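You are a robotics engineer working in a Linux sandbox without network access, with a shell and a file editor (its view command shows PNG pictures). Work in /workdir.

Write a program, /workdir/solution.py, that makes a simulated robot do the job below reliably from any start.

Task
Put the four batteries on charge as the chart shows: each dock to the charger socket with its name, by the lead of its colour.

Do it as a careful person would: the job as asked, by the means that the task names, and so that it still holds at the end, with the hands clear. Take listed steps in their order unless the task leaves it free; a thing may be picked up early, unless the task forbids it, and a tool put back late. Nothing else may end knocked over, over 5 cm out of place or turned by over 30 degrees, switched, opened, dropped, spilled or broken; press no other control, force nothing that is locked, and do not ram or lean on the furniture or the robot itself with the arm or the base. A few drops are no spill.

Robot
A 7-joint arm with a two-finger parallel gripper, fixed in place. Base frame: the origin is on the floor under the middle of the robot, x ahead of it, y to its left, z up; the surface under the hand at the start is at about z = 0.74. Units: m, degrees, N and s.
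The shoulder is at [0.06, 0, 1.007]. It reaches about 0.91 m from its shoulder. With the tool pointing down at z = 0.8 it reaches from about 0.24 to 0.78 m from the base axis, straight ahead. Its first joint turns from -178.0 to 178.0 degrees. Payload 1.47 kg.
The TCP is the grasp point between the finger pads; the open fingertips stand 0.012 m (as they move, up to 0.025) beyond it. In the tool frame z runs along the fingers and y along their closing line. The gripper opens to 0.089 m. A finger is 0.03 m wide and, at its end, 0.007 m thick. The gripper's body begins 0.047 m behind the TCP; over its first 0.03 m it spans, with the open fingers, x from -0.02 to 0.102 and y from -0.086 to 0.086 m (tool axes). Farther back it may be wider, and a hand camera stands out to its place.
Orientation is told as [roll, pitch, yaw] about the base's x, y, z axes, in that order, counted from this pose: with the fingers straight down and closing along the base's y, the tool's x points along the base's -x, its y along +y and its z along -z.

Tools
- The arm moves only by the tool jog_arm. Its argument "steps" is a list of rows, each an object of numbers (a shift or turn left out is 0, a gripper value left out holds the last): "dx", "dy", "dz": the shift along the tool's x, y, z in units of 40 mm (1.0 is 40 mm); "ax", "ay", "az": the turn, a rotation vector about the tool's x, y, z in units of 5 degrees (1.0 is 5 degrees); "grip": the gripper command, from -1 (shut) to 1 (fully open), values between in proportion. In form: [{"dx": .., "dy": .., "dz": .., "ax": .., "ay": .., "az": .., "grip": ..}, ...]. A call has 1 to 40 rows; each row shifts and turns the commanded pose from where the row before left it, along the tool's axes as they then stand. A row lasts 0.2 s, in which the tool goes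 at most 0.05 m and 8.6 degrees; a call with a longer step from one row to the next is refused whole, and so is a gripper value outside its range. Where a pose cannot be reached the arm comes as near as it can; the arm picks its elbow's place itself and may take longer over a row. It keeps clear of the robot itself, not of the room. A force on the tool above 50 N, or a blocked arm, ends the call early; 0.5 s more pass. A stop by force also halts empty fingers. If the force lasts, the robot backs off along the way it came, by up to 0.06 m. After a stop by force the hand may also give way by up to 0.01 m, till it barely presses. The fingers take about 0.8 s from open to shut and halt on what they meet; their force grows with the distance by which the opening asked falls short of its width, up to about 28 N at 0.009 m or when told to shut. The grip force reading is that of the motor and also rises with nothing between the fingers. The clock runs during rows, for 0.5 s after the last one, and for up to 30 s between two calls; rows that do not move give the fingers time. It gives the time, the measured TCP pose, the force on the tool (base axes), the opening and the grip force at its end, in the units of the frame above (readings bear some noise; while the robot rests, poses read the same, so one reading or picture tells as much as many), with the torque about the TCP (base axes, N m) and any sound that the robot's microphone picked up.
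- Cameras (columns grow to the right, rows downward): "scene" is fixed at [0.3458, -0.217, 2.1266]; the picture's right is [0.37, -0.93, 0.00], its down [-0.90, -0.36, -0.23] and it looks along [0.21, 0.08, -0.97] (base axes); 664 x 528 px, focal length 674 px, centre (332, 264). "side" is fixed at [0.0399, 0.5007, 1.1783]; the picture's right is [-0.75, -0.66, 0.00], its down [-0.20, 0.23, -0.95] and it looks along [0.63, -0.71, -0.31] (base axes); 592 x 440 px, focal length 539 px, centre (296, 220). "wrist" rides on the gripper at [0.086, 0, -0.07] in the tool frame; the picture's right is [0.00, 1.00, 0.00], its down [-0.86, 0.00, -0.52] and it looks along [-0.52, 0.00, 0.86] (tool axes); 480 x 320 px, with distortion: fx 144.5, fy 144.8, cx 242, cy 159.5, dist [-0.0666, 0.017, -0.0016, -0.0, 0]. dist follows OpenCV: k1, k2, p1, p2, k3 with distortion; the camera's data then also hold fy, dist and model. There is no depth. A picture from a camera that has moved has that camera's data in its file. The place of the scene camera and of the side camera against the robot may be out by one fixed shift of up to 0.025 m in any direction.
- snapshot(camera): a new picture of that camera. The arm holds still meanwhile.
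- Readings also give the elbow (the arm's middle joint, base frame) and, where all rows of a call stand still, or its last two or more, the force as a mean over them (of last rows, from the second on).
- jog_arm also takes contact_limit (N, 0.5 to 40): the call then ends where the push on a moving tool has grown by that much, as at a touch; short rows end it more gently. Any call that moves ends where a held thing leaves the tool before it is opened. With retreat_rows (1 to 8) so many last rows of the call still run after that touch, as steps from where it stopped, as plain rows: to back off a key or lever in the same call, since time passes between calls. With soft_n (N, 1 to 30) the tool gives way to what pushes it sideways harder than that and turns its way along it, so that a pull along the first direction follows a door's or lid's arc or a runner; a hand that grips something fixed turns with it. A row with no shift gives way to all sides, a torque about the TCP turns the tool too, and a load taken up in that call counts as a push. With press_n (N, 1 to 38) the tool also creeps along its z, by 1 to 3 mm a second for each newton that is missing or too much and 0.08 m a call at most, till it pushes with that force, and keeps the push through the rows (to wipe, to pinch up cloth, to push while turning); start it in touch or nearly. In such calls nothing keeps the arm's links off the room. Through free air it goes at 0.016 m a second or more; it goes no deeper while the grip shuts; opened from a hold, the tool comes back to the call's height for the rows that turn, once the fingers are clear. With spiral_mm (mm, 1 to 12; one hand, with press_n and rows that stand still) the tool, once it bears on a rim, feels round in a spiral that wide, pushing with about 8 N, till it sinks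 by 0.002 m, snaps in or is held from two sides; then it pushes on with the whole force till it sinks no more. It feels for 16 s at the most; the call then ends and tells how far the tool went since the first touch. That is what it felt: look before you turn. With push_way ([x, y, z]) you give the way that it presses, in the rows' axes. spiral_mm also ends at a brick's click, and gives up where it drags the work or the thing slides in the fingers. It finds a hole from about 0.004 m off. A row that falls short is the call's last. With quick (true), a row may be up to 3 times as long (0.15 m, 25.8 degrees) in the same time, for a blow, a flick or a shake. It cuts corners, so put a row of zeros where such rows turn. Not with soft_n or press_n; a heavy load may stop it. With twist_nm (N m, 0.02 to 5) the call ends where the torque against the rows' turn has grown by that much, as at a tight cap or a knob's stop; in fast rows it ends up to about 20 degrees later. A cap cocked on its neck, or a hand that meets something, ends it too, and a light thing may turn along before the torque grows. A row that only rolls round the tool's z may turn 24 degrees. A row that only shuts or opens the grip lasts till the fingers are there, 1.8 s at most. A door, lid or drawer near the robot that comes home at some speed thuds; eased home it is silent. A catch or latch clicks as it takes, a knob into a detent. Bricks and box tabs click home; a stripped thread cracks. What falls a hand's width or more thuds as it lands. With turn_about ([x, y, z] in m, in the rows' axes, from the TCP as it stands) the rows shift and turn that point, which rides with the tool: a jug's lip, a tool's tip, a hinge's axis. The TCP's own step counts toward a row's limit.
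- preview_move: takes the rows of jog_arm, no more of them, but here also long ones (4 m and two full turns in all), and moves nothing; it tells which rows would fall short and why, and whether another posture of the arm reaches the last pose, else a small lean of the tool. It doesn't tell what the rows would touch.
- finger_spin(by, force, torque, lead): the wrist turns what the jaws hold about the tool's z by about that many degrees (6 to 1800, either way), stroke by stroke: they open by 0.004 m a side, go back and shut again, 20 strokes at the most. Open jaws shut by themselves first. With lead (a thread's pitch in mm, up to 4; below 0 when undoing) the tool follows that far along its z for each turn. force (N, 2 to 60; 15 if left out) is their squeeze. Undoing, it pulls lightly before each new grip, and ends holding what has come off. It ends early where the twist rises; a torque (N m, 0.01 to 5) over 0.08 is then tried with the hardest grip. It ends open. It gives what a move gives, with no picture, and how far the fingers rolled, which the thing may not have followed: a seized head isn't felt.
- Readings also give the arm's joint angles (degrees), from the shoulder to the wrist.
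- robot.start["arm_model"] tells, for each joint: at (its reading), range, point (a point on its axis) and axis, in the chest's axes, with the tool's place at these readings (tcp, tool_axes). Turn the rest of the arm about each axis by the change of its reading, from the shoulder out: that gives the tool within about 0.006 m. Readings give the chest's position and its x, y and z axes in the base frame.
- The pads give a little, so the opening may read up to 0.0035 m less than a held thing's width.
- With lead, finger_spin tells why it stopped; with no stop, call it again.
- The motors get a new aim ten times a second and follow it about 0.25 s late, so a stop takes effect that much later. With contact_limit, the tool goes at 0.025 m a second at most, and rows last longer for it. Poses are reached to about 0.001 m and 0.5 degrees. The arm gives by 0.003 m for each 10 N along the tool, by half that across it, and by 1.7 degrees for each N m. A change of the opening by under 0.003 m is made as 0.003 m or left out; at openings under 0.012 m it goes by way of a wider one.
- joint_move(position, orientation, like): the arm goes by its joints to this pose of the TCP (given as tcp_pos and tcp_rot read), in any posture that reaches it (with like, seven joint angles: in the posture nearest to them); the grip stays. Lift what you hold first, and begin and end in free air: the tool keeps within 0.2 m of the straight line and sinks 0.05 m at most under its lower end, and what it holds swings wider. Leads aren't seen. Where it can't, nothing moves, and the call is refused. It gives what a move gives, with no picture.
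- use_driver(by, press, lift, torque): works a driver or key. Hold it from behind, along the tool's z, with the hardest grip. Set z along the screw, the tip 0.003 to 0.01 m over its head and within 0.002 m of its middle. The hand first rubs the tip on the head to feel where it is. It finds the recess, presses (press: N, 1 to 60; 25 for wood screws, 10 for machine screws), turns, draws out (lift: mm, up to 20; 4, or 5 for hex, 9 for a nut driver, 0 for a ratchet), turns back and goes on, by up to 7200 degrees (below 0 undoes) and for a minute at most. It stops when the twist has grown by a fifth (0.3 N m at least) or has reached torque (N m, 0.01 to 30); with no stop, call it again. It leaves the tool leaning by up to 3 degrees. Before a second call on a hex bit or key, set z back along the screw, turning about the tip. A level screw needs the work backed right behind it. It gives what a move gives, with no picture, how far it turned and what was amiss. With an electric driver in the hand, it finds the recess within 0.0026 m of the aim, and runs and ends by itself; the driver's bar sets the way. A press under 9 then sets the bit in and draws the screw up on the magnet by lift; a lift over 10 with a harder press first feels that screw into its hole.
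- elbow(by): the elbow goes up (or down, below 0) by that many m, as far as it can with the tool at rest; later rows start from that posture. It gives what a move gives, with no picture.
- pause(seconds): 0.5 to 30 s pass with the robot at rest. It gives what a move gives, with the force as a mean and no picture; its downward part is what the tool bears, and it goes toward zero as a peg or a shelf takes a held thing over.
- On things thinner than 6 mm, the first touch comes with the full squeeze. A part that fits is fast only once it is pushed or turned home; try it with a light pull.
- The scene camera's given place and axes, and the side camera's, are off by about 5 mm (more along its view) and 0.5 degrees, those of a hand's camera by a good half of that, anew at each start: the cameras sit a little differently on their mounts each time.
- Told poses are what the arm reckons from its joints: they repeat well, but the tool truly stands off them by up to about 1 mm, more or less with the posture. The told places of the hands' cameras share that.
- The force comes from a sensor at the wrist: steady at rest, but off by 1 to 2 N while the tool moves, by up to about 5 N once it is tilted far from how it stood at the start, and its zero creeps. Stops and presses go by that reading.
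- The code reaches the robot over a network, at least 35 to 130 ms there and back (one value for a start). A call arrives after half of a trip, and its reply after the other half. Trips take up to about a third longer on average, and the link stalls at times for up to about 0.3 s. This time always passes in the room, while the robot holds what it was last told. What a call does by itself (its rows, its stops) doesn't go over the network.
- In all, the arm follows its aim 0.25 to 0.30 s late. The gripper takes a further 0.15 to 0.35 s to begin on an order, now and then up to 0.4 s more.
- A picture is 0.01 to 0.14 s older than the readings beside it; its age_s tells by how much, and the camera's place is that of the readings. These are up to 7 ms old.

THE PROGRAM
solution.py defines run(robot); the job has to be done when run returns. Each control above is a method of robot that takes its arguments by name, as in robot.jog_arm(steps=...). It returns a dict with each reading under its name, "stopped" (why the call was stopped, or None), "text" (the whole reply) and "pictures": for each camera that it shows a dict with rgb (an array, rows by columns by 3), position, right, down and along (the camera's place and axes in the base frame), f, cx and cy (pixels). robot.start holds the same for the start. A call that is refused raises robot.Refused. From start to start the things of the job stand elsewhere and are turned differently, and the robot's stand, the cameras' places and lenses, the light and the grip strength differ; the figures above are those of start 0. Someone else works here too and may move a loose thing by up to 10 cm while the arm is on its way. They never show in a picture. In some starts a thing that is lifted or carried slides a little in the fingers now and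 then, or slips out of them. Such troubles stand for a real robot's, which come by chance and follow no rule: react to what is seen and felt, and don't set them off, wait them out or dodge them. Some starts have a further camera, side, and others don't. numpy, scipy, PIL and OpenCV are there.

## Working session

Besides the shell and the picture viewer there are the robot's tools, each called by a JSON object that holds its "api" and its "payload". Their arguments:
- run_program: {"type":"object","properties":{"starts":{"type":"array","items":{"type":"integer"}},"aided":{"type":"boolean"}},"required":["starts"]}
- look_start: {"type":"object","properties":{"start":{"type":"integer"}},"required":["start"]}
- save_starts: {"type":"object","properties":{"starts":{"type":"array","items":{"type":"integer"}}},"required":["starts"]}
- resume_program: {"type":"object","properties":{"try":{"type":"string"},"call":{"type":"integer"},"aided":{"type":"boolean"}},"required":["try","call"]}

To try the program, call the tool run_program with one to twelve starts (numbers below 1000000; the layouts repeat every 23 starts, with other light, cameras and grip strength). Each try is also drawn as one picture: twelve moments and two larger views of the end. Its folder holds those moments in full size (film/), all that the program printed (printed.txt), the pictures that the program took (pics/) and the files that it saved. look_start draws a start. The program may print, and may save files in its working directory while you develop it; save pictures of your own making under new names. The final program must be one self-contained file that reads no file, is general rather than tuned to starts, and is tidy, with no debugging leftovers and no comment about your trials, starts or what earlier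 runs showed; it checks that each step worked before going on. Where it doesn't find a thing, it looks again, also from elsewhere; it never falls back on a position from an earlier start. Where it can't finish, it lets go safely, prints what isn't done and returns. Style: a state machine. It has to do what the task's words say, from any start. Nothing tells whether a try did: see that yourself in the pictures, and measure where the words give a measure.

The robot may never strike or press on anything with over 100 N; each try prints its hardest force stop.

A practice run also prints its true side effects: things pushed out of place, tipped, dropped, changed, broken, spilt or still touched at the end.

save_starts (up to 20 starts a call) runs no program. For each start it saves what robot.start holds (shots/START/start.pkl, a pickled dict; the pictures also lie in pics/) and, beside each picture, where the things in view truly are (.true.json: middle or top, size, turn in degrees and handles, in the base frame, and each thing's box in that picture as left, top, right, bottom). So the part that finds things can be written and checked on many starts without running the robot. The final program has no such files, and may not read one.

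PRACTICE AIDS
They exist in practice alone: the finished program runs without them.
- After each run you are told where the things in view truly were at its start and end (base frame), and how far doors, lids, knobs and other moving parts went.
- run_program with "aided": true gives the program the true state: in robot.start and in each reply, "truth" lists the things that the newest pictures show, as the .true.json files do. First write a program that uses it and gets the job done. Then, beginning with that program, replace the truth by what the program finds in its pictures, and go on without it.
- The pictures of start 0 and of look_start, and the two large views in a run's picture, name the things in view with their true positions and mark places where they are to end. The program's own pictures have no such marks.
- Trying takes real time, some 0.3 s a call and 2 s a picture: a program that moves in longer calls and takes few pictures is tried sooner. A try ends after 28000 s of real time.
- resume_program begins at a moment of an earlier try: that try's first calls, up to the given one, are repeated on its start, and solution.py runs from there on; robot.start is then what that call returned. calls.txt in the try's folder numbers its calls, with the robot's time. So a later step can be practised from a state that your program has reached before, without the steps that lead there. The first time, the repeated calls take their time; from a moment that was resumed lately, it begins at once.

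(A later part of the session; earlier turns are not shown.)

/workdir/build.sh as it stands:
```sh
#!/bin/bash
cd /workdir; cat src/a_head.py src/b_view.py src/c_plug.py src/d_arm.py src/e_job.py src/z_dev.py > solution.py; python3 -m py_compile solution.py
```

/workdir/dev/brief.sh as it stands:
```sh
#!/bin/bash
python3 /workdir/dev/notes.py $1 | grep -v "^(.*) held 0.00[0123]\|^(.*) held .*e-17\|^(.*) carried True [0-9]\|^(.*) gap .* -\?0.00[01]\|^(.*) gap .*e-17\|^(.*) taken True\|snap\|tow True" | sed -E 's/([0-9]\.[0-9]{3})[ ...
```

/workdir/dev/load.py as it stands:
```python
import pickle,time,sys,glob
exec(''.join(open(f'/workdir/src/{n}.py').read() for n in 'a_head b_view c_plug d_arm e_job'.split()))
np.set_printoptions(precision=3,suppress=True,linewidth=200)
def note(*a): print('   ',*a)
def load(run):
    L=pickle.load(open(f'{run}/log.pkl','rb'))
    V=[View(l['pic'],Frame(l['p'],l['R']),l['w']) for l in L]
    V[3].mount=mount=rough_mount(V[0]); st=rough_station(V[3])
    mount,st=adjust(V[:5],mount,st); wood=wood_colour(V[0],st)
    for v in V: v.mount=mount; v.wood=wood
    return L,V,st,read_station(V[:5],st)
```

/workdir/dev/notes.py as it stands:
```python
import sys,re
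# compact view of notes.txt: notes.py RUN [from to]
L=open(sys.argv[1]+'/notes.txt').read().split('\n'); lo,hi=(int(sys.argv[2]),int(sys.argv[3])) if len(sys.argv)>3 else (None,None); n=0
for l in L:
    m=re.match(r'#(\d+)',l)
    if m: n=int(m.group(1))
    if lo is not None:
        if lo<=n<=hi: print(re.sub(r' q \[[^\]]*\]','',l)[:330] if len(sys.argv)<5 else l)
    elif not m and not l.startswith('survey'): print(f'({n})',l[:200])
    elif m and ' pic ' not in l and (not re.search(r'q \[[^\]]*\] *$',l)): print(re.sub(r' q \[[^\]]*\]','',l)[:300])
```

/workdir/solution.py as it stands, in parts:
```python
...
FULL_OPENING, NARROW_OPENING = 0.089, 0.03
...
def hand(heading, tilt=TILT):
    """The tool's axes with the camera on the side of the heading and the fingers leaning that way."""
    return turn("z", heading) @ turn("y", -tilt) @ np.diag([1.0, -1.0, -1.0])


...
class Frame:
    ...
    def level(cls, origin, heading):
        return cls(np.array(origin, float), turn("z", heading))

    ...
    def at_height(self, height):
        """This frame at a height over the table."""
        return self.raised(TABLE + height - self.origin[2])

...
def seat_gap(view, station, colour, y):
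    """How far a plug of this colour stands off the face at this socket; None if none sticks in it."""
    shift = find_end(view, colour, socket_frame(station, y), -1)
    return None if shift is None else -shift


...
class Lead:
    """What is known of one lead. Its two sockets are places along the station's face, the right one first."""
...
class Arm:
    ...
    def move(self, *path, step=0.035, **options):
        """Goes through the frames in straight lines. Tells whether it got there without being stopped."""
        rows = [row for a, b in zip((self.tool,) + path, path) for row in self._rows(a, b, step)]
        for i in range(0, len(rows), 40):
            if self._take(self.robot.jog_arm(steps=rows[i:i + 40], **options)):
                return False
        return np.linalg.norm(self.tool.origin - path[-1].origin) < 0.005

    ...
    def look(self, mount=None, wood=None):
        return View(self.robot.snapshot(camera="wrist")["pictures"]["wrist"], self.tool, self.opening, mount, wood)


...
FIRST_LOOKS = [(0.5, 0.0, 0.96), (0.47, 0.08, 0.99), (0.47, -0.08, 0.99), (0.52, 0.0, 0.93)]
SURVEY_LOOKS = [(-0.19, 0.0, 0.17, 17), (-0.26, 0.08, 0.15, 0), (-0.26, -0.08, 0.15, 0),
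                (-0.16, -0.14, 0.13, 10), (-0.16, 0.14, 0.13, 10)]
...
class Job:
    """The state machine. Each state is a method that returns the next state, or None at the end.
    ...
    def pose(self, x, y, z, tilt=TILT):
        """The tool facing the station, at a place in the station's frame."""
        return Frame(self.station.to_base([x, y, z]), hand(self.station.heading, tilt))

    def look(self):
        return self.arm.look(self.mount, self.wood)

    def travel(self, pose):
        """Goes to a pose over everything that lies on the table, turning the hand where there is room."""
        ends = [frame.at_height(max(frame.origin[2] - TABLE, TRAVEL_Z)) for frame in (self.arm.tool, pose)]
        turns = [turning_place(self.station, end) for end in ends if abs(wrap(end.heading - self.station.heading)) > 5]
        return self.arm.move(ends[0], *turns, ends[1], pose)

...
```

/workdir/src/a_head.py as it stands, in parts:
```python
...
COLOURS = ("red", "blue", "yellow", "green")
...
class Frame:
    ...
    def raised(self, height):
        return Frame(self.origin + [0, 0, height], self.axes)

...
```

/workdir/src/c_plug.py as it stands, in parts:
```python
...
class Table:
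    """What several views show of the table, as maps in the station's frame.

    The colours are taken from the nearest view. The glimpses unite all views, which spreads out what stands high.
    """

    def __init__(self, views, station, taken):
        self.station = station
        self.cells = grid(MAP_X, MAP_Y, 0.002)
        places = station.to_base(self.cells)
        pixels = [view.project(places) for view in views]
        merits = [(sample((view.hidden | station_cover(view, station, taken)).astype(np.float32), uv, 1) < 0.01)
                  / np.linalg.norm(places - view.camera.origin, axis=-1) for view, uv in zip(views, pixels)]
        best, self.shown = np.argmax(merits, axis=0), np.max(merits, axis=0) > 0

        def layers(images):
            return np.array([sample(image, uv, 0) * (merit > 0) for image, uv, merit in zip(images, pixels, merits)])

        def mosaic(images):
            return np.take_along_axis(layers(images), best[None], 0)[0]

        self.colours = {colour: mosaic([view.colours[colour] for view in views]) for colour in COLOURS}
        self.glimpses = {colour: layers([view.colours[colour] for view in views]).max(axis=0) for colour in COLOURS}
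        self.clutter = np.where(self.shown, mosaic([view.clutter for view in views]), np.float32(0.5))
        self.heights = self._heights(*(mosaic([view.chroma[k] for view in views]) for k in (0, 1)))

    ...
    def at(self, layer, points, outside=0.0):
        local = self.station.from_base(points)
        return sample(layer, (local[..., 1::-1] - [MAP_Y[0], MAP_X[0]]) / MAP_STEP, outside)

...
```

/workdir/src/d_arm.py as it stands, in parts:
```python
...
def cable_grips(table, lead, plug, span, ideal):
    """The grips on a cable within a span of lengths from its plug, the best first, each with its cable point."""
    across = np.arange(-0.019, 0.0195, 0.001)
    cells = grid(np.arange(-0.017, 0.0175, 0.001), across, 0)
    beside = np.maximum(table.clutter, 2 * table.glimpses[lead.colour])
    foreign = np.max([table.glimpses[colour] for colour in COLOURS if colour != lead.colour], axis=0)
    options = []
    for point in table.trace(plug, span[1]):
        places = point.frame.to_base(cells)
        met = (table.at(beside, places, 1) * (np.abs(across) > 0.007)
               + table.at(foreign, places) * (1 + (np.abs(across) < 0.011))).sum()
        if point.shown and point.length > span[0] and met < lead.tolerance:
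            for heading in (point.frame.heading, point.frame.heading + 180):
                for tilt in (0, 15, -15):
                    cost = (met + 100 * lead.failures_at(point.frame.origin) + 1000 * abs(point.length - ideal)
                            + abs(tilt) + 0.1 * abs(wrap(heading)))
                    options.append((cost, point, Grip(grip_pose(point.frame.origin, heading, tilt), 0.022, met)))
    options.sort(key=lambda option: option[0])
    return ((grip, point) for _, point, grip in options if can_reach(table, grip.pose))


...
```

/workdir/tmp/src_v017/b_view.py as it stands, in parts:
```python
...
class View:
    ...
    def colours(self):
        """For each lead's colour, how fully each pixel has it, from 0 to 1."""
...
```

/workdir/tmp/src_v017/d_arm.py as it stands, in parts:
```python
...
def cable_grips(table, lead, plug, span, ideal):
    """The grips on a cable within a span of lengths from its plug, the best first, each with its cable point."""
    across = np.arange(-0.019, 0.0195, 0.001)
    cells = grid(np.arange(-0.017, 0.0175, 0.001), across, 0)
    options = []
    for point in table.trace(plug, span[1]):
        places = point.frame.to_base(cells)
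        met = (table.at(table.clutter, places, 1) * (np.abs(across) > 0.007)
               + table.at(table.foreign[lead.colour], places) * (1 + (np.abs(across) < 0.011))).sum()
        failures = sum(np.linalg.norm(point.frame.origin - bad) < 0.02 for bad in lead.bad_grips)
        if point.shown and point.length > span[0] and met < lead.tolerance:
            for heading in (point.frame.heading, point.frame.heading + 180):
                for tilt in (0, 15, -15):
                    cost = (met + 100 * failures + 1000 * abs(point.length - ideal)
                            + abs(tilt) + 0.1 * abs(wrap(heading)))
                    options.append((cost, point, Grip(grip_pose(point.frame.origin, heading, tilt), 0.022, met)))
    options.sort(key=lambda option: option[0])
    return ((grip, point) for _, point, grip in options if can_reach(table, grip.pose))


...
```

```bash
cd /workdir && cat > dev/t21.py <<'EOF'
exec(open('/workdir/dev/load.py').read())
L,V,st,W=load('runs/017_start2')
T=Table(V[10:13],st,[])
def img(maps):
    col=dict(red=(255,0,0),blue=(60,60,255),yellow=(255,255,0),green=(0,255,0))
    return np.clip(sum(maps[c][...,None]*np.array(col[c]) for c in COLOURS),0,255).astype(np.uint8)[::-1,::-1][60:,180:460]
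im=np.hstack([img(T.colours),img(T.glimpses)])
cv2.imwrite('tmp/sheet.png',cv2.resize(im,None,fx=2.5,fy=2.5)[...,::-1])
print([o for o in L[12]['truth'] if o['name'].startswith('green')])
EOF
python3 dev/t21.py
```

```text
[{'name': 'green lead', 'centre': [0.543, -0.061, 0.762], 'corners': [[0.478, -0.087, 0.778], [0.478, -0.088, 0.768], [0.624, -0.052, 0.746], [0.612, -0.016, 0.752]], 'top_z': 0.797}, {'name': 'green plug', 'centre': [0.629, -0.005, 0.749], 'size': [0.013, 0.013, 0.046], 'yaw': -147.0, 'tilt': 81, 'foot_top_z': [0.738, 0.759]}, {'name': 'green plug', 'centre': [0.644, -0.048, 0.746], 'size': [0.013, 0.013, 0.046], 'yaw': -75.0, 'tilt': 90, 'foot_top_z': [0.74, 0.753]}]
```

View /workdir/tmp/sheet.png

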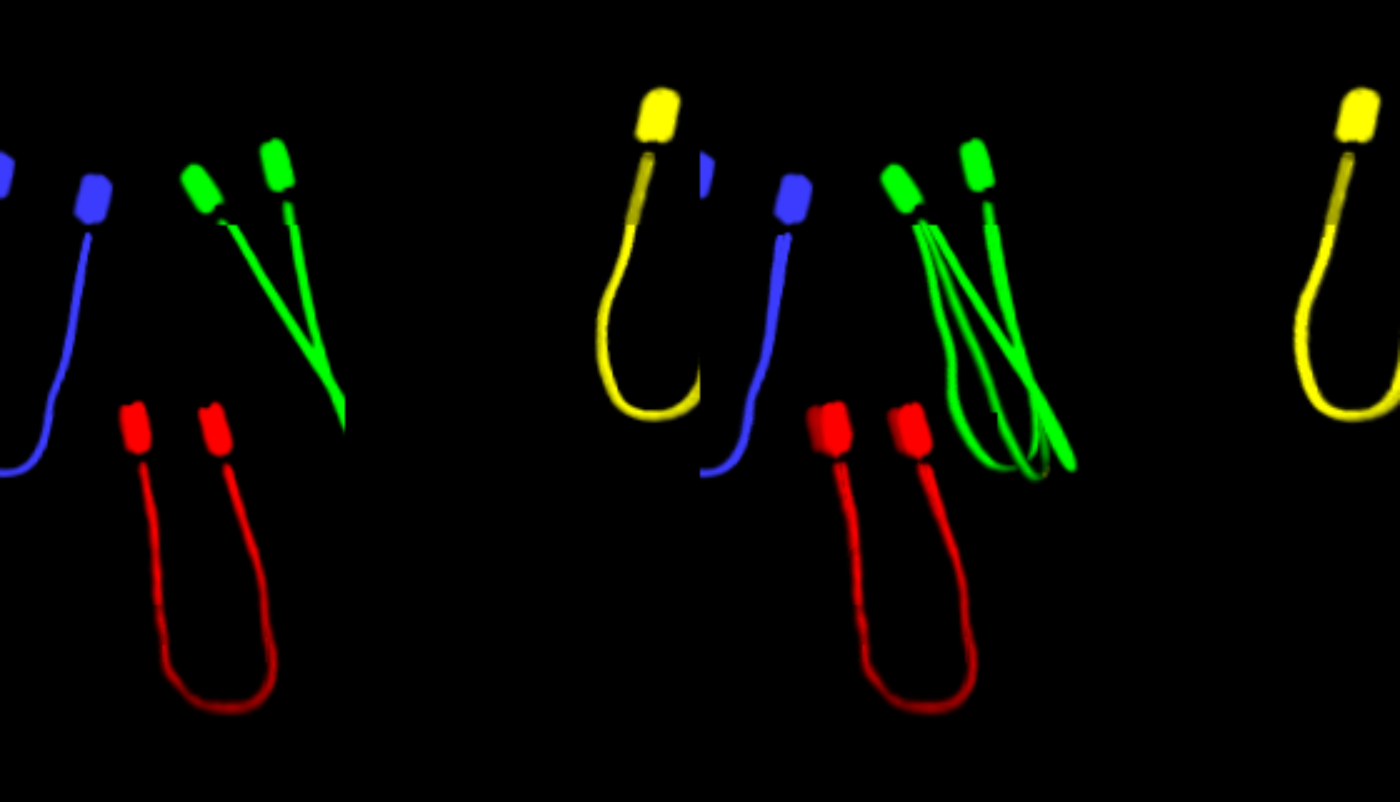

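```bash
cd /workdir && python3 - <<'EOF'
p='src/c_plug.py'; s=open(p).read()
s=s.replace('''        self.glimpses = {colour: layers([view.colours[colour] for view in views]).max(axis=0) for colour in COLOURS}
''','''        self.glimpses, self.raised = {}, {}
        for colour in COLOURS:
            ranked = np.sort(layers([view.colours[colour] for view in views]), axis=0)
            lone = (cv2.dilate(ranked[-2], np.ones((3, 3))) < 0.1) & (np.count_nonzero(merits, axis=0) > 1)
            self.glimpses[colour], self.raised[colour] = ranked[-1], ranked[-1] * lone
''')
s=s.replace('''    The colours are taken from the nearest view. The glimpses unite all views, which spreads out what stands high.
''','''    The colours come from the nearest view, the glimpses from any view. What only one view shows in a place is raised.
''')
open(p,'w').write(s)
p='src/d_arm.py'; s=open(p).read()
s=s.replace('''    beside = np.maximum(table.clutter, 2 * table.glimpses[lead.colour])
    foreign = np.max([table.glimpses[colour] for colour in COLOURS if colour != lead.colour], axis=0)
''','''    snags = np.max([0.5 * table.raised[c] if c == lead.colour else table.glimpses[c] for c in COLOURS], axis=0)
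''')
s=s.replace('table.at(beside, places, 1)','table.at(table.clutter, places, 1)').replace('table.at(foreign, places)','table.at(snags, places)')
open(p,'w').write(s)
EOF
./build.sh; OMP_NUM_THREADS=1 python3 dev/replay.py runs/017_start2 21 39 125 148 288 | cut -c1-200 | grep -v "survey\|touch"; OMP_NUM_THREADS=1 python3 dev/replay.py runs/017_start17 22 124 142 422 | cut -c1-200 | grep -v "survey\|touch";  OMP_NUM_THREADS=1 python3 dev/replay.py runs/017_start13 151 327 | cut -c1-200 | grep -v "survey\|touch"
```

```text
== 21
    stage red for blue True
   -> relocate 4.9 s
      red [-0.264 -0.004  0.027] 14 clutter 4 run-in 0.0 top 0.24 -> [-0.378  0.1    0.029] 90
== 39
    stage green for yellow True
   -> relocate 4.6 s
      green [-0.203  0.009  0.027] 26 clutter 22 run-in 0.0 top 0.26 -> [-0.385 -0.08   0.029] 90
== 125
    approach yellow 0.02 [-0.041 -0.182] winding -10.032732698799265 1.03838832454769 None
    tow True
   -> relocate 5.0 s
      yellow [-0.1   -0.171  0.03 ] -10 clutter 0 run-in 0.0 top 0.14 -> [-0.14  -0.15   0.032] 1
== 148
    approach yellow 0.02 [-0.08  -0.147] winding 1.4187796775970014 1.0234220204618336 (np.float32(61.86698), 0.028)
    tow True
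   -> relocate 7.5 s
      yellow [-0.133 -0.147  0.027] 1 clutter 5 run-in 0.0 top 0.14 -> [-0.153 -0.1    0.029] 1
== 288
    approach red 0.06 [-0.187  0.065] winding -47.05753999796724 1.0364591662873521 (np.float32(49.47016), 0.025)
    tow True
   -> relocate 3.2 s
      red [-0.217  0.108  0.027] -71 clutter 0 run-in 0.0 top 0.14 -> [-0.139  0.096  0.029] -58
== 22
    stage green for blue True
   -> relocate 4.7 s
      green [-0.295  0.087  0.026] -65 clutter 2 run-in 0.0 top 0.24 -> [-0.373 -0.01   0.028] -90
== 124
    stage red for yellow True
   -> relocate 3.3 s
      red [-0.26  -0.144  0.026] -88 clutter 6 run-in 0.0 top 0.25 -> [-0.385  0.14   0.028] -90
== 142
    approach yellow 0.02 [-0.051 -0.152] winding -12.407805577029478 1.049011312623559 None
    tow True
   -> relocate 3.6 s
      yellow [-0.113 -0.138  0.026] -6 clutter 7 run-in 0.0 top 0.15 -> [-0.163 -0.15   0.028] 6
== 422
    approach: not found green
== 151
    approach red 0.06 [-0.076 -0.023] winding -64.9215756385976 0.9059202096044153 (np.float32(79.87821), 0.019)
    tow True
   -> relocate 4.6 s
      red [-0.11   0.041  0.027] -59 clutter 1 run-in 0.0 top 0.16 -> [-0.14   0.092  0.029] -31
== 327
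    approach yellow 0.02 [-0.198 -0.135] winding 8.658607905084722 1.0213050502771739 (np.float32(125.51113), 0.022)
    tow True
   -> relocate 3.0 s
      yellow [-0.261 -0.144  0.027] 9 clutter 0 run-in 0.0 top 0.15 -> [-0.293 -0.09   0.029] 1
```

```bash
cd /workdir && cat > src/x_resume.py <<'EOF'

def _prepare(self):
    self.arm.grip = 2 * self.arm.opening / FULL_OPENING - 1
    self.arm.move(self.arm.tool.at_height(0.2), Frame(np.array(FIRST_LOOKS[0]), hand(0, 25)))
    return self.find_station
_survey = Job.survey
def _first(self):
    if self.surveys == 0:
        self.travel(self.pose(*SURVEY_LOOKS[0])); v = self.look()
        for l in self.leads:
            l.seated = {y for y in l.sockets if seat_gap(v, self.station, l.colour, y) is not None}
    return _survey(self)
Job.prepare = _prepare; Job.survey = _first
EOF
./build.sh; cat src/x_resume.py >> solution.py
```

```text
(no output)
```

{"api": "resume_program", "payload": {"try": "017_start2", "call": 333, "aided": true}}

```text
start 2: the program ran to its end; ended at 635 s after 13 calls; force stops 0; side effects: none; picture: runs/018_start2/film.png
truly, at the start (base frame, m): red lead middle [0.5, -0.128, 0.743]; red plug middle [0.606, -0.115, 0.747], turned -102.0 degrees; red plug middle [0.597, -0.174, 0.746], turned -100.0 degrees; blue lead middle [0.532, 0.113, 0.743]; blue plug middle [0.639, 0.119, 0.746], turned -103.0 degrees; blue plug middle [0.625, 0.06, 0.746], turned -103.0 degrees; yellow lead middle [0.565, -0.28, 0.743]; yellow plug middle [0.673, -0.271, 0.746], turned -102.0 degrees; yellow plug middle [0.661, -0.33, 0.746], turned -102.0 degrees; green lead middle [0.569, -0.065, 0.744]; green plug middle [0.642, 0.016, 0.746], turned -58.0 degrees; green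 plug middle [0.671, -0.036, 0.746], turned -57.0 degrees; orange t-shirt middle [0.557, 0.274, 0.777], its own corners (two of the hem, then the upper outer ends) [[0.577, 0.219, 0.743], [0.54, 0.273, 0.741], [0.574, 0.367, 0.741], [0.607, 0.295, 0.741]], the middle of its top edge [0.574, 0.313, 0.793], 17% lying open
truly, at the end (base frame, m): red lead middle [0.604, 0.051, 0.76]; red plug middle [0.701, 0.127, 0.776], turned -90.0 degrees; red plug middle [0.7, -0.03, 0.777], turned -90.0 degrees; blue lead middle [0.604, -0.035, 0.757]; blue plug middle [0.701, 0.039, 0.775], turned -89.0 degrees; blue plug middle [0.701, -0.109, 0.776], turned -91.0 degrees; yellow lead middle [0.604, -0.144, 0.759]; yellow plug middle [0.7, -0.07, 0.776], turned -90.0 degrees; yellow plug middle [0.701, -0.219, 0.776], turned -90.0 degrees; green lead middle [0.378, -0.053, 0.753]; green plug middle [0.476, -0.067, 0.747], turned 172.0 degrees; green plug middle [0.48, -0.083, 0.746], turned -85.0 degrees; orange t-shirt middle [0.557, 0.274, 0.777], its own corners (two of the hem, then the upper outer ends) [[0.577, 0.219, 0.743], [0.54, 0.273, 0.741], [0.574, 0.367, 0.741], [0.607, 0.295, 0.741]], the middle of its top edge [0.574, 0.313, 0.793], 17% lying open
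Not done: the charging station could not be found or read, so no dock is connected.
```

```bash
cd /workdir && cat > dev/mkresume.py <<'EOF'
# mkresume.py RUN: builds a test solution.py that goes on from a moment of RUN with its calibration
exec(open('/workdir/dev/load.py').read())
import os
L,V,st,W=load(sys.argv[1]); os.system('/workdir/build.sh')
open('/workdir/solution.py','a').write(f'''

def _prepare(self):
    self.arm.grip = 2 * self.arm.opening / FULL_OPENING - 1
    self.mount = np.array({V[0].mount.tolist()}); self.wood = np.array({V[0].wood.tolist()}, np.float32)
    self.station = Frame.level({st.origin.tolist()}, {st.heading})
    self.leads = [Lead(c, self.station, sorted(y)) for c, y in {({c:tuple(map(float,y)) for c,y in W.items()})}.items()]
    self.travel(self.pose(*SURVEY_LOOKS[0])); v = self.look()
    for l in self.leads:
        l.seated = {{y for y in l.sockets if seat_gap(v, self.station, l.colour, y) is not None}}
    _pk.dump((self.mount, self.wood, self.station.origin, self.station.heading), open("cal.pkl", "wb"))
    return self.survey
Job.prepare = _prepare
''')
EOF
python3 dev/mkresume.py runs/017_start2; rm src/x_resume.py
```

```text
(no output)
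```

{"api": "resume_program", "payload": {"try": "017_start2", "call": 333, "aided": true}}

```text
start 2: the program ran to its end; ended at 805 s after 108 calls; force stops 0; side effects: none; picture: runs/019_start2/film.png
truly, at the start (base frame, m): red lead middle [0.5, -0.128, 0.743]; red plug middle [0.606, -0.115, 0.747], turned -102.0 degrees; red plug middle [0.597, -0.174, 0.746], turned -100.0 degrees; blue lead middle [0.532, 0.113, 0.743]; blue plug middle [0.639, 0.119, 0.746], turned -103.0 degrees; blue plug middle [0.625, 0.06, 0.746], turned -103.0 degrees; yellow lead middle [0.565, -0.28, 0.743]; yellow plug middle [0.673, -0.271, 0.746], turned -102.0 degrees; yellow plug middle [0.661, -0.33, 0.746], turned -102.0 degrees; green lead middle [0.569, -0.065, 0.744]; green plug middle [0.642, 0.016, 0.746], turned -58.0 degrees; green plug middle [0.671, -0.036, 0.746], turned -57.0 degrees; orange t-shirt middle [0.557, 0.274, 0.777], its own corners (two of the hem, then the upper outer ends) [[0.577, 0.219, 0.743], [0.54, 0.273, 0.741], [0.574, 0.367, 0.741], [0.607, 0.295, 0.741]], the middle of its top edge [0.574, 0.313, 0.793], 17% lying open
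truly, at the end (base frame, m): red lead middle [0.604, 0.051, 0.76]; red plug middle [0.701, 0.127, 0.776], turned -90.0 degrees; red plug middle [0.7, -0.03, 0.777], turned -90.0 degrees; blue lead middle [0.604, -0.035, 0.757]; blue plug middle [0.701, 0.039, 0.775], turned -89.0 degrees; blue plug middle [0.701, -0.109, 0.776], turned -91.0 degrees; yellow lead middle [0.604, -0.143, 0.758]; yellow plug middle [0.7, -0.07, 0.776], turned -90.0 degrees; yellow plug middle [0.701, -0.218, 0.776], turned -91.0 degrees; green lead middle [0.608, -0.23, 0.767]; green plug middle [0.702, -0.307, 0.776], turned 44.0 degrees; green plug middle [0.7, -0.15, 0.776], turned -168.0 degrees; orange t-shirt middle [0.557, 0.274, 0.777], its own corners (two of the hem, then the upper outer ends) [[0.577, 0.219, 0.743], [0.54, 0.273, 0.741], [0.574, 0.367, 0.741], [0.607, 0.295, 0.741]], the middle of its top edge [0.574, 0.313, 0.793], 17% lying open
All four docks are connected.
```

```bash
cd /workdir && sed -i 's/\\|^(.\*) carried True \[0-9\]/\\|^(.*) held -0.000/' dev/brief.sh && cat dev/brief.sh && dev/brief.sh runs/019_start2 150; ./build.sh
```

```text
#!/bin/bash
python3 /workdir/dev/notes.py $1 | grep -v "^(.*) held 0.00[0123]\|^(.*) held .*e-17\|^(.*) held -0.000\|^(.*) gap .* -\?0.00[01]\|^(.*) gap .*e-17\|^(.*) taken True\|snap\|tow True" | sed -E 's/([0-9]\.[0-9]{3})[0-9]+/\1/g; s/the commanded pose.*//; s/stopped in row//' | cut -c1-${2:-190}
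(8) touch {}
(10) approach green -0.217 [-0.239 0.022] winding -7.396 1.013 [258.6 0.019]
(10) relocate green [-0.205 -0.000 0.028] -14.59 0 top 0.067 to [-0.199 -0.05 0.029] -0.019
(26) touch {}
(28) approach green -0.217 [-0.233 0.014] winding 16.33 1.02 [6.74 0.028]
(45) push green -0.217 home -1.0:0 0.3:1 1.1:4 2.3:6 3.7:8 4.2:9 4.9:13 5.8:15 R [-7.5 1.5 -0.4]
(57) touch {green:[[yellow] []]}
(59) approach green -0.06 [-0.185 -0.062] winding 84.97 1.007 [99.31 0.019]
(59) relocate green [-0.19 -0.115 0.026] -83.05 2.233 top 0.141 to [-0.148 -0.086 0.028] -124.8
(75) touch {green:[[yellow] []]}
(77) approach green -0.06 [-0.118 -0.044] winding 60.19 1.078 [0.142 0.028]
(94) push green -0.06 home -1.9:0 0.2:1 0.9:3 1.7:6 3.5:8 4.0:10 4.7:13 5.7:17 R [-10.9 2.5 2.2]
(107) inspect {0.217:0.001 0.129:0.001 0.06:0.000 -0.02:0.000 0.02:0.000 -0.06:0.001 -0.129:0.000 -0.217:-0.000}
(108) 
```

{"api": "run_program", "payload": {"starts": [14,15,16,18,19,20,21,22], "aided": true}}

```text
start 14: the program ran to its end; ended at 695 s after 379 calls; force stops 0; side effects: none; picture: runs/020_start14/film.png
truly, at the start (base frame, m): red lead middle [0.492, -0.173, 0.745]; red plug middle [0.6, -0.145, 0.746], turned -87.0 degrees; red plug middle [0.591, -0.198, 0.747], turned -85.0 degrees; blue lead middle [0.56, 0.089, 0.743]; blue plug middle [0.665, 0.114, 0.746], turned -93.0 degrees; blue plug middle [0.662, 0.054, 0.746], turned -93.0 degrees; yellow lead middle [0.497, -0.229, 0.743]; yellow plug middle [0.603, -0.245, 0.746], turned -111.0 degrees; yellow plug middle [0.578, -0.298, 0.746], turned -115.0 degrees; green lead middle [0.507, -0.046, 0.743]; green plug middle [0.591, 0.022, 0.746], turned -67.0 degrees; green plug middle [0.614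, -0.034, 0.746], turned -67.0 degrees
truly, at the end (base frame, m): red lead middle [0.605, 0.048, 0.76]; red plug middle [0.701, 0.127, 0.776], turned -90.0 degrees; red plug middle [0.701, -0.03, 0.776], turned -90.0 degrees; blue lead middle [0.604, -0.035, 0.758]; blue plug middle [0.702, 0.039, 0.776], turned -89.0 degrees; blue plug middle [0.701, -0.109, 0.776], turned -91.0 degrees; yellow lead middle [0.603, -0.143, 0.759]; yellow plug middle [0.7, -0.07, 0.776], turned -89.0 degrees; yellow plug middle [0.701, -0.218, 0.776], turned -91.0 degrees; green lead middle [0.605, -0.23, 0.759]; green plug middle [0.701, -0.15, 0.776], turned -90.0 degrees; green plug middle [0.702, -0.307, 0.776], turned -91.0 degrees; orange t-shirt middle [0.557, 0.274, 0.777], its own corners (two of the hem, then the upper outer ends) [[0.577, 0.219, 0.743], [0.54, 0.273, 0.741], [0.574, 0.367, 0.741], [0.607, 0.295, 0.741]], the middle of its top edge [0.574, 0.313, 0.793], 17% lying open
All four docks are connected.

start 15: the program ran to its end; ended at 723 s after 388 calls; force stops 0; side effects: none; picture: runs/020_start15/film.png
truly, at the start (base frame, m): red lead middle [0.555, -0.137, 0.743]; red plug middle [0.661, -0.16, 0.746], turned -118.0 degrees; red plug middle [0.632, -0.212, 0.746], turned -118.0 degrees; blue lead middle [0.444, -0.042, 0.744]; blue plug middle [0.516, 0.04, 0.746], turned -57.0 degrees; blue plug middle [0.546, -0.012, 0.747], turned -57.0 degrees; yellow lead middle [0.552, -0.289, 0.743]; yellow plug middle [0.66, -0.286, 0.746], turned -105.0 degrees; yellow plug middle [0.644, -0.344, 0.746], turned -105.0 degrees; green lead middle [0.527, -0.025, 0.743]; green plug middle [0.63, 0.007, 0.746], turned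 -89.0 degrees; green plug middle [0.631, -0.053, 0.746], turned -89.0 degrees; orange t-shirt middle [0.557, 0.224, 0.777], its own corners (two of the hem, then the upper outer ends) [[0.577, 0.169, 0.743], [0.54, 0.223, 0.741], [0.574, 0.317, 0.741], [0.607, 0.245, 0.741]], the middle of its top edge [0.574, 0.263, 0.793], 17% lying open
truly, at the end (base frame, m): red lead middle [0.604, -0.002, 0.764]; red plug middle [0.701, -0.08, 0.776], turned 90.0 degrees; red plug middle [0.7, 0.077, 0.776], turned 90.0 degrees; blue lead middle [0.604, -0.08, 0.762]; blue plug middle [0.701, -0.159, 0.776], turned 89.0 degrees; blue plug middle [0.701, -0.011, 0.776], turned 90.0 degrees; yellow lead middle [0.604, -0.195, 0.758]; yellow plug middle [0.701, -0.12, 0.776], turned -89.0 degrees; yellow plug middle [0.702, -0.269, 0.776], turned -90.0 degrees; green lead middle [0.605, -0.278, 0.759]; green plug middle [0.701, -0.2, 0.776], turned -90.0 degrees; green plug middle [0.7, -0.357, 0.776], turned -91.0 degrees; orange t-shirt middle [0.557, 0.224, 0.777], its own corners (two of the hem, then the upper outer ends) [[0.577, 0.169, 0.743], [0.54, 0.223, 0.741], [0.574, 0.317, 0.741], [0.607, 0.245, 0.741]], the middle of its top edge [0.574, 0.263, 0.793], 17% lying open
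All four docks are connected.

start 16: the program ran to its end; ended at 592 s after 330 calls; force stops 0; side effects: none; picture: runs/020_start16/film.png
truly, at the start (base frame, m): red lead middle [0.492, -0.088, 0.743]; red plug middle [0.6, -0.09, 0.746], turned -107.0 degrees; red plug middle [0.582, -0.147, 0.746], turned -107.0 degrees; blue lead middle [0.456, 0.044, 0.743]; blue plug middle [0.55, 0.097, 0.746], turned -77.0 degrees; blue plug middle [0.564, 0.038, 0.747], turned -77.0 degrees; yellow lead middle [0.51, -0.261, 0.743]; yellow plug middle [0.594, -0.195, 0.746], turned -68.0 degrees; yellow plug middle [0.617, -0.25, 0.746], turned -68.0 degrees; green lead middle [0.585, -0.016, 0.745]; green plug middle [0.659, -0.03, 0.746], turned -81.0 degrees; green plug middle [0.668, -0.089, 0.746], turned -81.0 degrees; orange t-shirt middle [0.557, 0.324, 0.777], its own corners (two of the hem, then the upper outer ends) [[0.577, 0.269, 0.743], [0.54, 0.323, 0.741], [0.574, 0.417, 0.741], [0.607, 0.345, 0.741]], the middle of its top edge [0.574, 0.363, 0.793], 17% lying open
truly, at the end (base frame, m): red lead middle [0.605, 0.099, 0.759]; red plug middle [0.702, 0.177, 0.776], turned -89.0 degrees; red plug middle [0.702, 0.02, 0.776], turned -90.0 degrees; blue lead middle [0.604, 0.014, 0.758]; blue plug middle [0.701, 0.089, 0.776], turned -89.0 degrees; blue plug middle [0.702, -0.06, 0.776], turned -90.0 degrees; yellow lead middle [0.604, -0.094, 0.759]; yellow plug middle [0.701, -0.02, 0.776], turned -89.0 degrees; yellow plug middle [0.702, -0.169, 0.776], turned -90.0 degrees; green lead middle [0.614, -0.152, 0.76]; green plug middle [0.701, -0.1, 0.777], turned -90.0 degrees; green plug middle [0.702, -0.257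, 0.776], turned -90.0 degrees; orange t-shirt middle [0.557, 0.324, 0.777], its own corners (two of the hem, then the upper outer ends) [[0.577, 0.269, 0.743], [0.54, 0.323, 0.741], [0.574, 0.417, 0.741], [0.607, 0.345, 0.741]], the middle of its top edge [0.574, 0.363, 0.793], 17% lying open
All four docks are connected.

start 18: the program ran to its end; ended at 851 s after 422 calls; force stops 0; side effects: none; picture: runs/020_start18/film.png
truly, at the start (base frame, m): red lead middle [0.543, -0.123, 0.744]; red plug middle [0.639, -0.071, 0.746], turned -77.0 degrees; red plug middle [0.649, -0.129, 0.746], turned -79.0 degrees; blue lead middle [0.433, 0.146, 0.743]; blue plug middle [0.541, 0.151, 0.746], turned -104.0 degrees; blue plug middle [0.527, 0.093, 0.746], turned -104.0 degrees; yellow lead middle [0.513, -0.206, 0.745]; yellow plug middle [0.614, -0.23, 0.746], turned -121.0 degrees; yellow plug middle [0.591, -0.285, 0.746], turned -119.0 degrees; green lead middle [0.504, -0.021, 0.743]; green plug middle [0.599, 0.029, 0.746], turned -78.0 degrees; green plug middle [0.611, -0.029, 0.746], turned -78.0 degrees
truly, at the end (base frame, m): red lead middle [0.605, 0.099, 0.762]; red plug middle [0.701, 0.02, 0.776], turned 90.0 degrees; red plug middle [0.702, 0.177, 0.776], turned 90.0 degrees; blue lead middle [0.604, 0.015, 0.757]; blue plug middle [0.701, 0.089, 0.776], turned -90.0 degrees; blue plug middle [0.701, -0.059, 0.776], turned -91.0 degrees; yellow lead middle [0.621, -0.098, 0.766]; yellow plug middle [0.7, -0.169, 0.776], turned -90.0 degrees; yellow plug middle [0.7, -0.02, 0.776], turned -89.0 degrees; green lead middle [0.605, -0.179, 0.758]; green plug middle [0.7, -0.1, 0.776], turned -90.0 degrees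; green plug middle [0.701, -0.257, 0.776], turned -91.0 degrees; orange t-shirt middle [0.557, 0.324, 0.777], its own corners (two of the hem, then the upper outer ends) [[0.577, 0.269, 0.743], [0.54, 0.323, 0.741], [0.574, 0.417, 0.741], [0.607, 0.345, 0.741]], the middle of its top edge [0.574, 0.363, 0.793], 17% lying open
All four docks are connected.

start 19: the program ran to its end; ended at 978 s after 457 calls; force stops 0; side effects: none; picture: runs/020_start19/film.png
truly, at the start (base frame, m): red lead middle [0.565, -0.119, 0.745]; red plug middle [0.67, -0.11, 0.746], turned -101.0 degrees; red plug middle [0.659, -0.169, 0.746], turned -101.0 degrees; blue lead middle [0.561, 0.056, 0.743]; blue plug middle [0.639, 0.129, 0.746], turned -62.0 degrees; blue plug middle [0.666, 0.077, 0.746], turned -65.0 degrees; yellow lead middle [0.477, -0.206, 0.743]; yellow plug middle [0.582, -0.226, 0.746], turned -117.0 degrees; yellow plug middle [0.555, -0.279, 0.746], turned -117.0 degrees; green lead middle [0.502, -0.019, 0.744]; green plug middle [0.606, -0.039, 0.747], turned -118.0 degrees; green plug middle [0.581, -0.095, 0.746], turned -119.0 degrees; orange t-shirt middle [0.557, 0.274, 0.777], its own corners (two of the hem, then the upper outer ends) [[0.577, 0.219, 0.743], [0.54, 0.273, 0.741], [0.574, 0.367, 0.741], [0.607, 0.295, 0.741]], the middle of its top edge [0.574, 0.313, 0.793], 17% lying open
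truly, at the end (base frame, m): red lead middle [0.605, 0.05, 0.758]; red plug middle [0.7, 0.127, 0.776], turned -90.0 degrees; red plug middle [0.701, -0.03, 0.775], turned -90.0 degrees; blue lead middle [0.603, -0.032, 0.764]; blue plug middle [0.701, -0.11, 0.776], turned 90.0 degrees; blue plug middle [0.7, 0.039, 0.776], turned 90.0 degrees; yellow lead middle [0.604, -0.143, 0.757]; yellow plug middle [0.701, -0.07, 0.775], turned -90.0 degrees; yellow plug middle [0.702, -0.219, 0.776], turned -90.0 degrees; green lead middle [0.605, -0.232, 0.758]; green plug middle [0.701, -0.15, 0.775], turned -90.0 degrees; green plug middle [0.702, -0.307, 0.776], turned -90.0 degrees; orange t-shirt middle [0.557, 0.274, 0.777], its own corners (two of the hem, then the upper outer ends) [[0.577, 0.219, 0.743], [0.54, 0.273, 0.741], [0.574, 0.367, 0.741], [0.607, 0.295, 0.741]], the middle of its top edge [0.574, 0.313, 0.793], 17% lying open
All four docks are connected.

start 20: the program ran to its end; ended at 725 s after 390 calls; force stops 0; side effects: none; picture: runs/020_start20/film.png
truly, at the start (base frame, m): red lead middle [0.501, -0.174, 0.743]; red plug middle [0.598, -0.147, 0.746], turned -81.0 degrees; red plug middle [0.608, -0.207, 0.746], turned -81.0 degrees; blue lead middle [0.487, 0.089, 0.743]; blue plug middle [0.589, 0.125, 0.746], turned -87.0 degrees; blue plug middle [0.592, 0.065, 0.746], turned -87.0 degrees; yellow lead middle [0.456, -0.278, 0.743]; yellow plug middle [0.541, -0.213, 0.747], turned -69.0 degrees; yellow plug middle [0.563, -0.269, 0.746], turned -69.0 degrees; green lead middle [0.531, -0.034, 0.743]; green plug middle [0.62, 0.027, 0.746], turned -72.0 degrees; green plug middle [0.639, -0.029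, 0.746], turned -72.0 degrees
truly, at the end (base frame, m): red lead middle [0.626, 0.03, 0.772]; red plug middle [0.701, 0.127, 0.776], turned -89.0 degrees; red plug middle [0.701, -0.03, 0.776], turned 90.0 degrees; blue lead middle [0.604, -0.037, 0.759]; blue plug middle [0.702, 0.039, 0.776], turned -89.0 degrees; blue plug middle [0.701, -0.11, 0.776], turned -90.0 degrees; yellow lead middle [0.605, -0.144, 0.757]; yellow plug middle [0.702, -0.07, 0.776], turned -89.0 degrees; yellow plug middle [0.702, -0.219, 0.776], turned -90.0 degrees; green lead middle [0.606, -0.229, 0.759]; green plug middle [0.702, -0.15, 0.776], turned -90.0 degrees; green plug middle [0.701, -0.307, 0.776], turned -90.0 degrees; orange t-shirt middle [0.557, 0.274, 0.777], its own corners (two of the hem, then the upper outer ends) [[0.577, 0.219, 0.743], [0.54, 0.273, 0.741], [0.574, 0.367, 0.741], [0.607, 0.295, 0.741]], the middle of its top edge [0.574, 0.313, 0.793], 17% lying open
All four docks are connected.

start 21: the program ran to its end; ended at 654 s after 343 calls; force stops 0; side effects: none; picture: runs/020_start21/film.png
truly, at the start (base frame, m): red lead middle [0.532, -0.128, 0.743]; red plug middle [0.607, -0.052, 0.746], turned -64.0 degrees; red plug middle [0.638, -0.104, 0.746], turned -61.0 degrees; blue lead middle [0.513, 0.11, 0.743]; blue plug middle [0.598, 0.176, 0.746], turned -68.0 degrees; blue plug middle [0.62, 0.12, 0.746], turned -69.0 degrees; yellow lead middle [0.465, -0.16, 0.744]; yellow plug middle [0.561, -0.121, 0.747], turned -86.0 degrees; yellow plug middle [0.572, -0.17, 0.746], turned -78.0 degrees; green lead middle [0.491, 0.08, 0.744]; green plug middle [0.604, 0.077, 0.747], turned -105.0 degrees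; green plug middle [0.575, 0.02, 0.746], turned -105.0 degrees; orange t-shirt middle [0.557, 0.324, 0.777], its own corners (two of the hem, then the upper outer ends) [[0.577, 0.269, 0.743], [0.54, 0.323, 0.741], [0.574, 0.417, 0.741], [0.607, 0.345, 0.741]], the middle of its top edge [0.574, 0.363, 0.793], 17% lying open
truly, at the end (base frame, m): red lead middle [0.605, 0.099, 0.758]; red plug middle [0.7, 0.177, 0.776], turned -90.0 degrees; red plug middle [0.702, 0.02, 0.776], turned -90.0 degrees; blue lead middle [0.603, 0.015, 0.758]; blue plug middle [0.7, 0.089, 0.776], turned -90.0 degrees; blue plug middle [0.701, -0.06, 0.775], turned -91.0 degrees; yellow lead middle [0.604, -0.096, 0.758]; yellow plug middle [0.701, -0.02, 0.775], turned -90.0 degrees; yellow plug middle [0.701, -0.169, 0.776], turned -90.0 degrees; green lead middle [0.606, -0.177, 0.759]; green plug middle [0.701, -0.1, 0.776], turned -90.0 degrees; green plug middle [0.702, -0.257, 0.776], turned -90.0 degrees; orange t-shirt middle [0.557, 0.324, 0.777], its own corners (two of the hem, then the upper outer ends) [[0.577, 0.269, 0.743], [0.54, 0.323, 0.741], [0.574, 0.417, 0.741], [0.607, 0.345, 0.741]], the middle of its top edge [0.574, 0.363, 0.793], 17% lying open
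All four docks are connected.

start 22: the program ran to its end; ended at 793 s after 433 calls; force stops 0; side effects: none; picture: runs/020_start22/film.png
truly, at the start (base frame, m): red lead middle [0.573, -0.141, 0.744]; red plug middle [0.674, -0.1, 0.746], turned -90.0 degrees; red plug middle [0.674, -0.16, 0.746], turned -90.0 degrees; blue lead middle [0.543, 0.026, 0.743]; blue plug middle [0.614, 0.107, 0.746], turned -58.0 degrees; blue plug middle [0.646, 0.057, 0.746], turned -58.0 degrees; yellow lead middle [0.564, -0.258, 0.743]; yellow plug middle [0.652, -0.196, 0.746], turned -71.0 degrees; yellow plug middle [0.672, -0.252, 0.746], turned -71.0 degrees; green lead middle [0.487, -0.164, 0.743]; green plug middle [0.567, -0.092, 0.746], turned -64.0 degrees; green plug middle [0.593, -0.146, 0.746], turned -64.0 degrees
truly, at the end (base frame, m): red lead middle [0.605, 0.043, 0.76]; red plug middle [0.702, 0.127, 0.776], turned -90.0 degrees; red plug middle [0.701, -0.03, 0.776], turned -90.0 degrees; blue lead middle [0.604, -0.035, 0.758]; blue plug middle [0.7, 0.039, 0.776], turned -89.0 degrees; blue plug middle [0.701, -0.109, 0.776], turned -91.0 degrees; yellow lead middle [0.605, -0.145, 0.76]; yellow plug middle [0.702, -0.07, 0.776], turned -89.0 degrees; yellow plug middle [0.702, -0.219, 0.776], turned -90.0 degrees; green lead middle [0.605, -0.229, 0.759]; green plug middle [0.701, -0.15, 0.776], turned -90.0 degrees; green plug middle [0.701, -0.307, 0.776], turned -90.0 degrees; orange t-shirt middle [0.557, 0.274, 0.777], its own corners (two of the hem, then the upper outer ends) [[0.577, 0.219, 0.743], [0.54, 0.273, 0.741], [0.574, 0.367, 0.741], [0.607, 0.295, 0.741]], the middle of its top edge [0.574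, 0.313, 0.793], 17% lying open
All four docks are connected.
```

```bash
cd /workdir && ls runs | tail -12 && mkdir -p tmp/src_v020 && cp src/[a-e]_*.py src/z_dev.py tmp/src_v020/ && for s in 14 15 16 18; do echo "== $s"; dev/brief.sh runs/020_start$s 140 | grep -v "touch\|station\|inspect\|push .* home\|w 0.02[0-9] 0.*1: the force"; done
```

```text
017_start17
017_start2
018_start2
019_start2
020_start14
020_start15
020_start16
020_start18
020_start19
020_start20
020_start21
020_start22
== 14
(22) stage green for blue True
(22) relocate green [-0.252 0.001 0.028] -6.222 4.937 top 0.236 to [-0.373 0.03 0.030] -90.18
(42) approach blue -0.02 [-0.053 0.143] winding -2.133 1.078 [0.820 0.028]
(75) approach blue 0.129 [-0.053 0.184] winding 49.43 1.057 [0 0.028]
(103) stage red for yellow True
(103) relocate red [-0.289 -0.065 0.028] 57.45 5.049 top 0.251 to [-0.385 0.14 0.030] 89.82
(127) approach yellow 0.02 [-0.111 -0.155] winding -19.79 1.061 [2.941 0.028]
(163) approach yellow -0.129 [-0.128 -0.198] winding -75.91 1.065 [0 0.028]
(198) approach red 0.06 [-0.210 0.106] winding 3.798 1.038 [0.105 0.028]
(234) approach red 0.217 [-0.196 0.197] winding 81.36 0.983 [0 0.028]
(243) put down red
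(259) approach red 0.217 [-0.077 0.179] winding 40.69 1.039 [0 0.028]
(296) approach green -0.217 [-0.239 -0.040] winding -14.05 1.046 [86.55 0.028]
(296) relocate green [-0.194 -0.054 0.029] -42.11 95.16 top 0.067 to [-0.189 0.01 0.030] -0.184
(316) approach green -0.217 [-0.237 -0.042] winding -16.62 1.016 [5.097 0.028]
(348) approach green -0.06 [-0.189 -0.005] winding 90.69 0.988 [0 0.028]
(379) 
== 15
(22) stage red for yellow True
(22) relocate red [-0.194 0.050 0.026] -4.688 4.24 top 0.241 to [-0.378 -0.03 0.028] -89.89
(42) approach yellow 0.02 [-0.055 -0.148] winding -14.54 1.059 [5.952 0.028]
(76) approach yellow -0.129 [-0.069 -0.198] winding -57.62 1.07 [0 0.028]
(105) stage blue for green True
(105) relocate blue [-0.292 0.046 0.026] 28.78 8.943 top 0.251 to [-0.385 -0.19 0.028] 90.11
(124) approach green -0.217 [-0.083 0.084] winding 1.747 1.074 [0 0.028]
(156) approach green -0.06 [-0.107 0.054] winding 65.08 1.05 [0 0.028]
(161) held 0.005 0.012
(185) stage blue for red True
(185) relocate blue [-0.385 -0.183 0.026] 80.23 21.95 top 0.261 to [-0.385 0.11 0.028] 90.11
(205) approach blue -0.02 [-0.184 0.109] winding 9.474 1.06 [0.770 0.028]
(236) approach blue 0.129 [-0.244 0.166] winding 100.5 0.959 [0 0.028]
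(241) held 0.006 0.013
(253) approach blue 0.129 [-0.242 0.166] winding 99.8 0.953 [0 0.028]
(258) held 0.006 0.012
(270) approach blue 0.129 [-0.242 0.166] winding 99.69 0.953 [0 0.028]
(270) relocate blue [-0.235 0.114 0.026] -86.2 0.793 top 0.141 to [-0.203 0.082 0.028] -119.7
(290) approach blue 0.129 [-0.174 0.126] winding 66.89 1.023 [0 0.028]
(295) held 0.004 0.013
(325) approach red 0.217 [-0.192 -0.024] winding -23.04 1.032 [0 0.028]
(358) approach red 0.06 [-0.197 -0.001] winding -92.79 0.972 [0 0.028]
(363) held 0.004 0.012
(388) 
== 16
(22) stage green for blue True
(22) relocate green [-0.169 0.035 0.026] -55.37 0.372 top 0.236 to [-0.373 -0.13 0.028] -90.08
(42) approach blue -0.02 [-0.159 0.058] winding 6.294 1.065 [7.657 0.028]
(73) approach blue 0.129 [-0.152 0.136] winding 70.21 1.037 [0 0.028]
(105) approach red 0.217 [-0.114 -0.050] winding -16.25 1.062 [6.165 0.028]
(137) approach red 0.06 [-0.134 -0.043] winding -65.93 1.044 [0 0.028]
(165) stage green for yellow True
(165) relocate green [-0.362 -0.080 0.026] 25.2 11.88 top 0.236 to [-0.373 -0.1 0.028] 89.92
(184) approach yellow 0.02 [-0.120 -0.156] winding 24.23 1.043 [0.232 0.028]
(213) approach yellow -0.129 [-0.094 -0.196] winding -62.88 1.07 [0 0.028]
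(246) approach green -0.217 [-0.200 -0.104] winding 59.79 0.998 [2.458 0.028]
(278) approach green -0.06 [-0.229 -0.019] winding 142.5 0.969 None
(278) relocate green [-0.198 -0.063 0.026] 76.45 7.29 top 0.146 to [-0.126 -0.104 0.028] -11.27
(297) approach green -0.06 [-0.074 -0.073] winding 58.66 1.05 [0.049 0.028]
(330) 
== 18
(21) stage red for green True
(21) relocate red [-0.224 -0.068 0.027] 25.47 1.15 top 0.246 to [-0.383 -0.07 0.029] 90.02
(39) stage green for blue True
(39) relocate green [-0.263 -0.012 0.027] -23.79 3.077 top 0.236 to [-0.368 0.088 0.029] -105
(59) approach blue -0.02 [-0.188 0.131] winding -14.25 1.046 [0.577 0.028]
(92) approach blue 0.129 [-0.157 0.181] winding 78.21 1.027 [0 0.028]
(97) held 0.004 0.013
(121) stage red for yellow True
(121) relocate red [-0.345 -0.139 0.027] 13.87 27.37 top 0.236 to [-0.373 0.19 0.029] 90.02
(138) stage yellow for red True
(138) relocate yellow [-0.258 0.062 0.027] 74.59 5.881 top 0.256 to [-0.385 -0.19 0.029] 90.02
(158) approach red 0.06 [-0.202 0.078] winding -4.118 1.025 [0 0.028]
(191) approach red 0.217 [-0.214 0.253] winding 93.55 0.958 [0 0.028]
(196) held 0.004 0.013
(222) stage green for yellow True
(222) relocate green [-0.380 0.043 0.027] 8.829 2.845 top 0.236 to [-0.373 -0.06 0.029] 90.02
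(242) approach yellow 0.02 [-0.192 -0.185] winding -8.381 1.002 [35.61 0.028]
(242) relocate yellow [-0.244 -0.177 0.027] -8.361 3.631 top 0.141 to [-0.223 -0.14 0.029] 0.299
(259) stage green for yellow True
(259) relocate green [-0.350 -0.097 0.027] -13.96 7.805 top 0.241 to [-0.378 -0.02 0.029] -89.98
(278) approach yellow 0.02 [-0.283 -0.248] winding -96.37 0.975 None
(278) relocate yellow [-0.276 -0.189 0.030] -102.4 0.086 top 0.144 to [-0.289 -0.159 0.032] -6.603
(297) approach green -0.217 [-0.243 -0.091] winding -10.7 0.994 [9.261 0.028]
(327) approach green -0.06 [-0.182 -0.034] winding 60.98 1.015 [0.148 0.028]
(359) approach yellow 0.02 [-0.209 -0.139] winding 7.973 1.003 [25.52 0.028]
(389) approach yellow -0.129 [-0.173 -0.101] winding -111.5 1.059 [51.71 0.019]
(422) 
```

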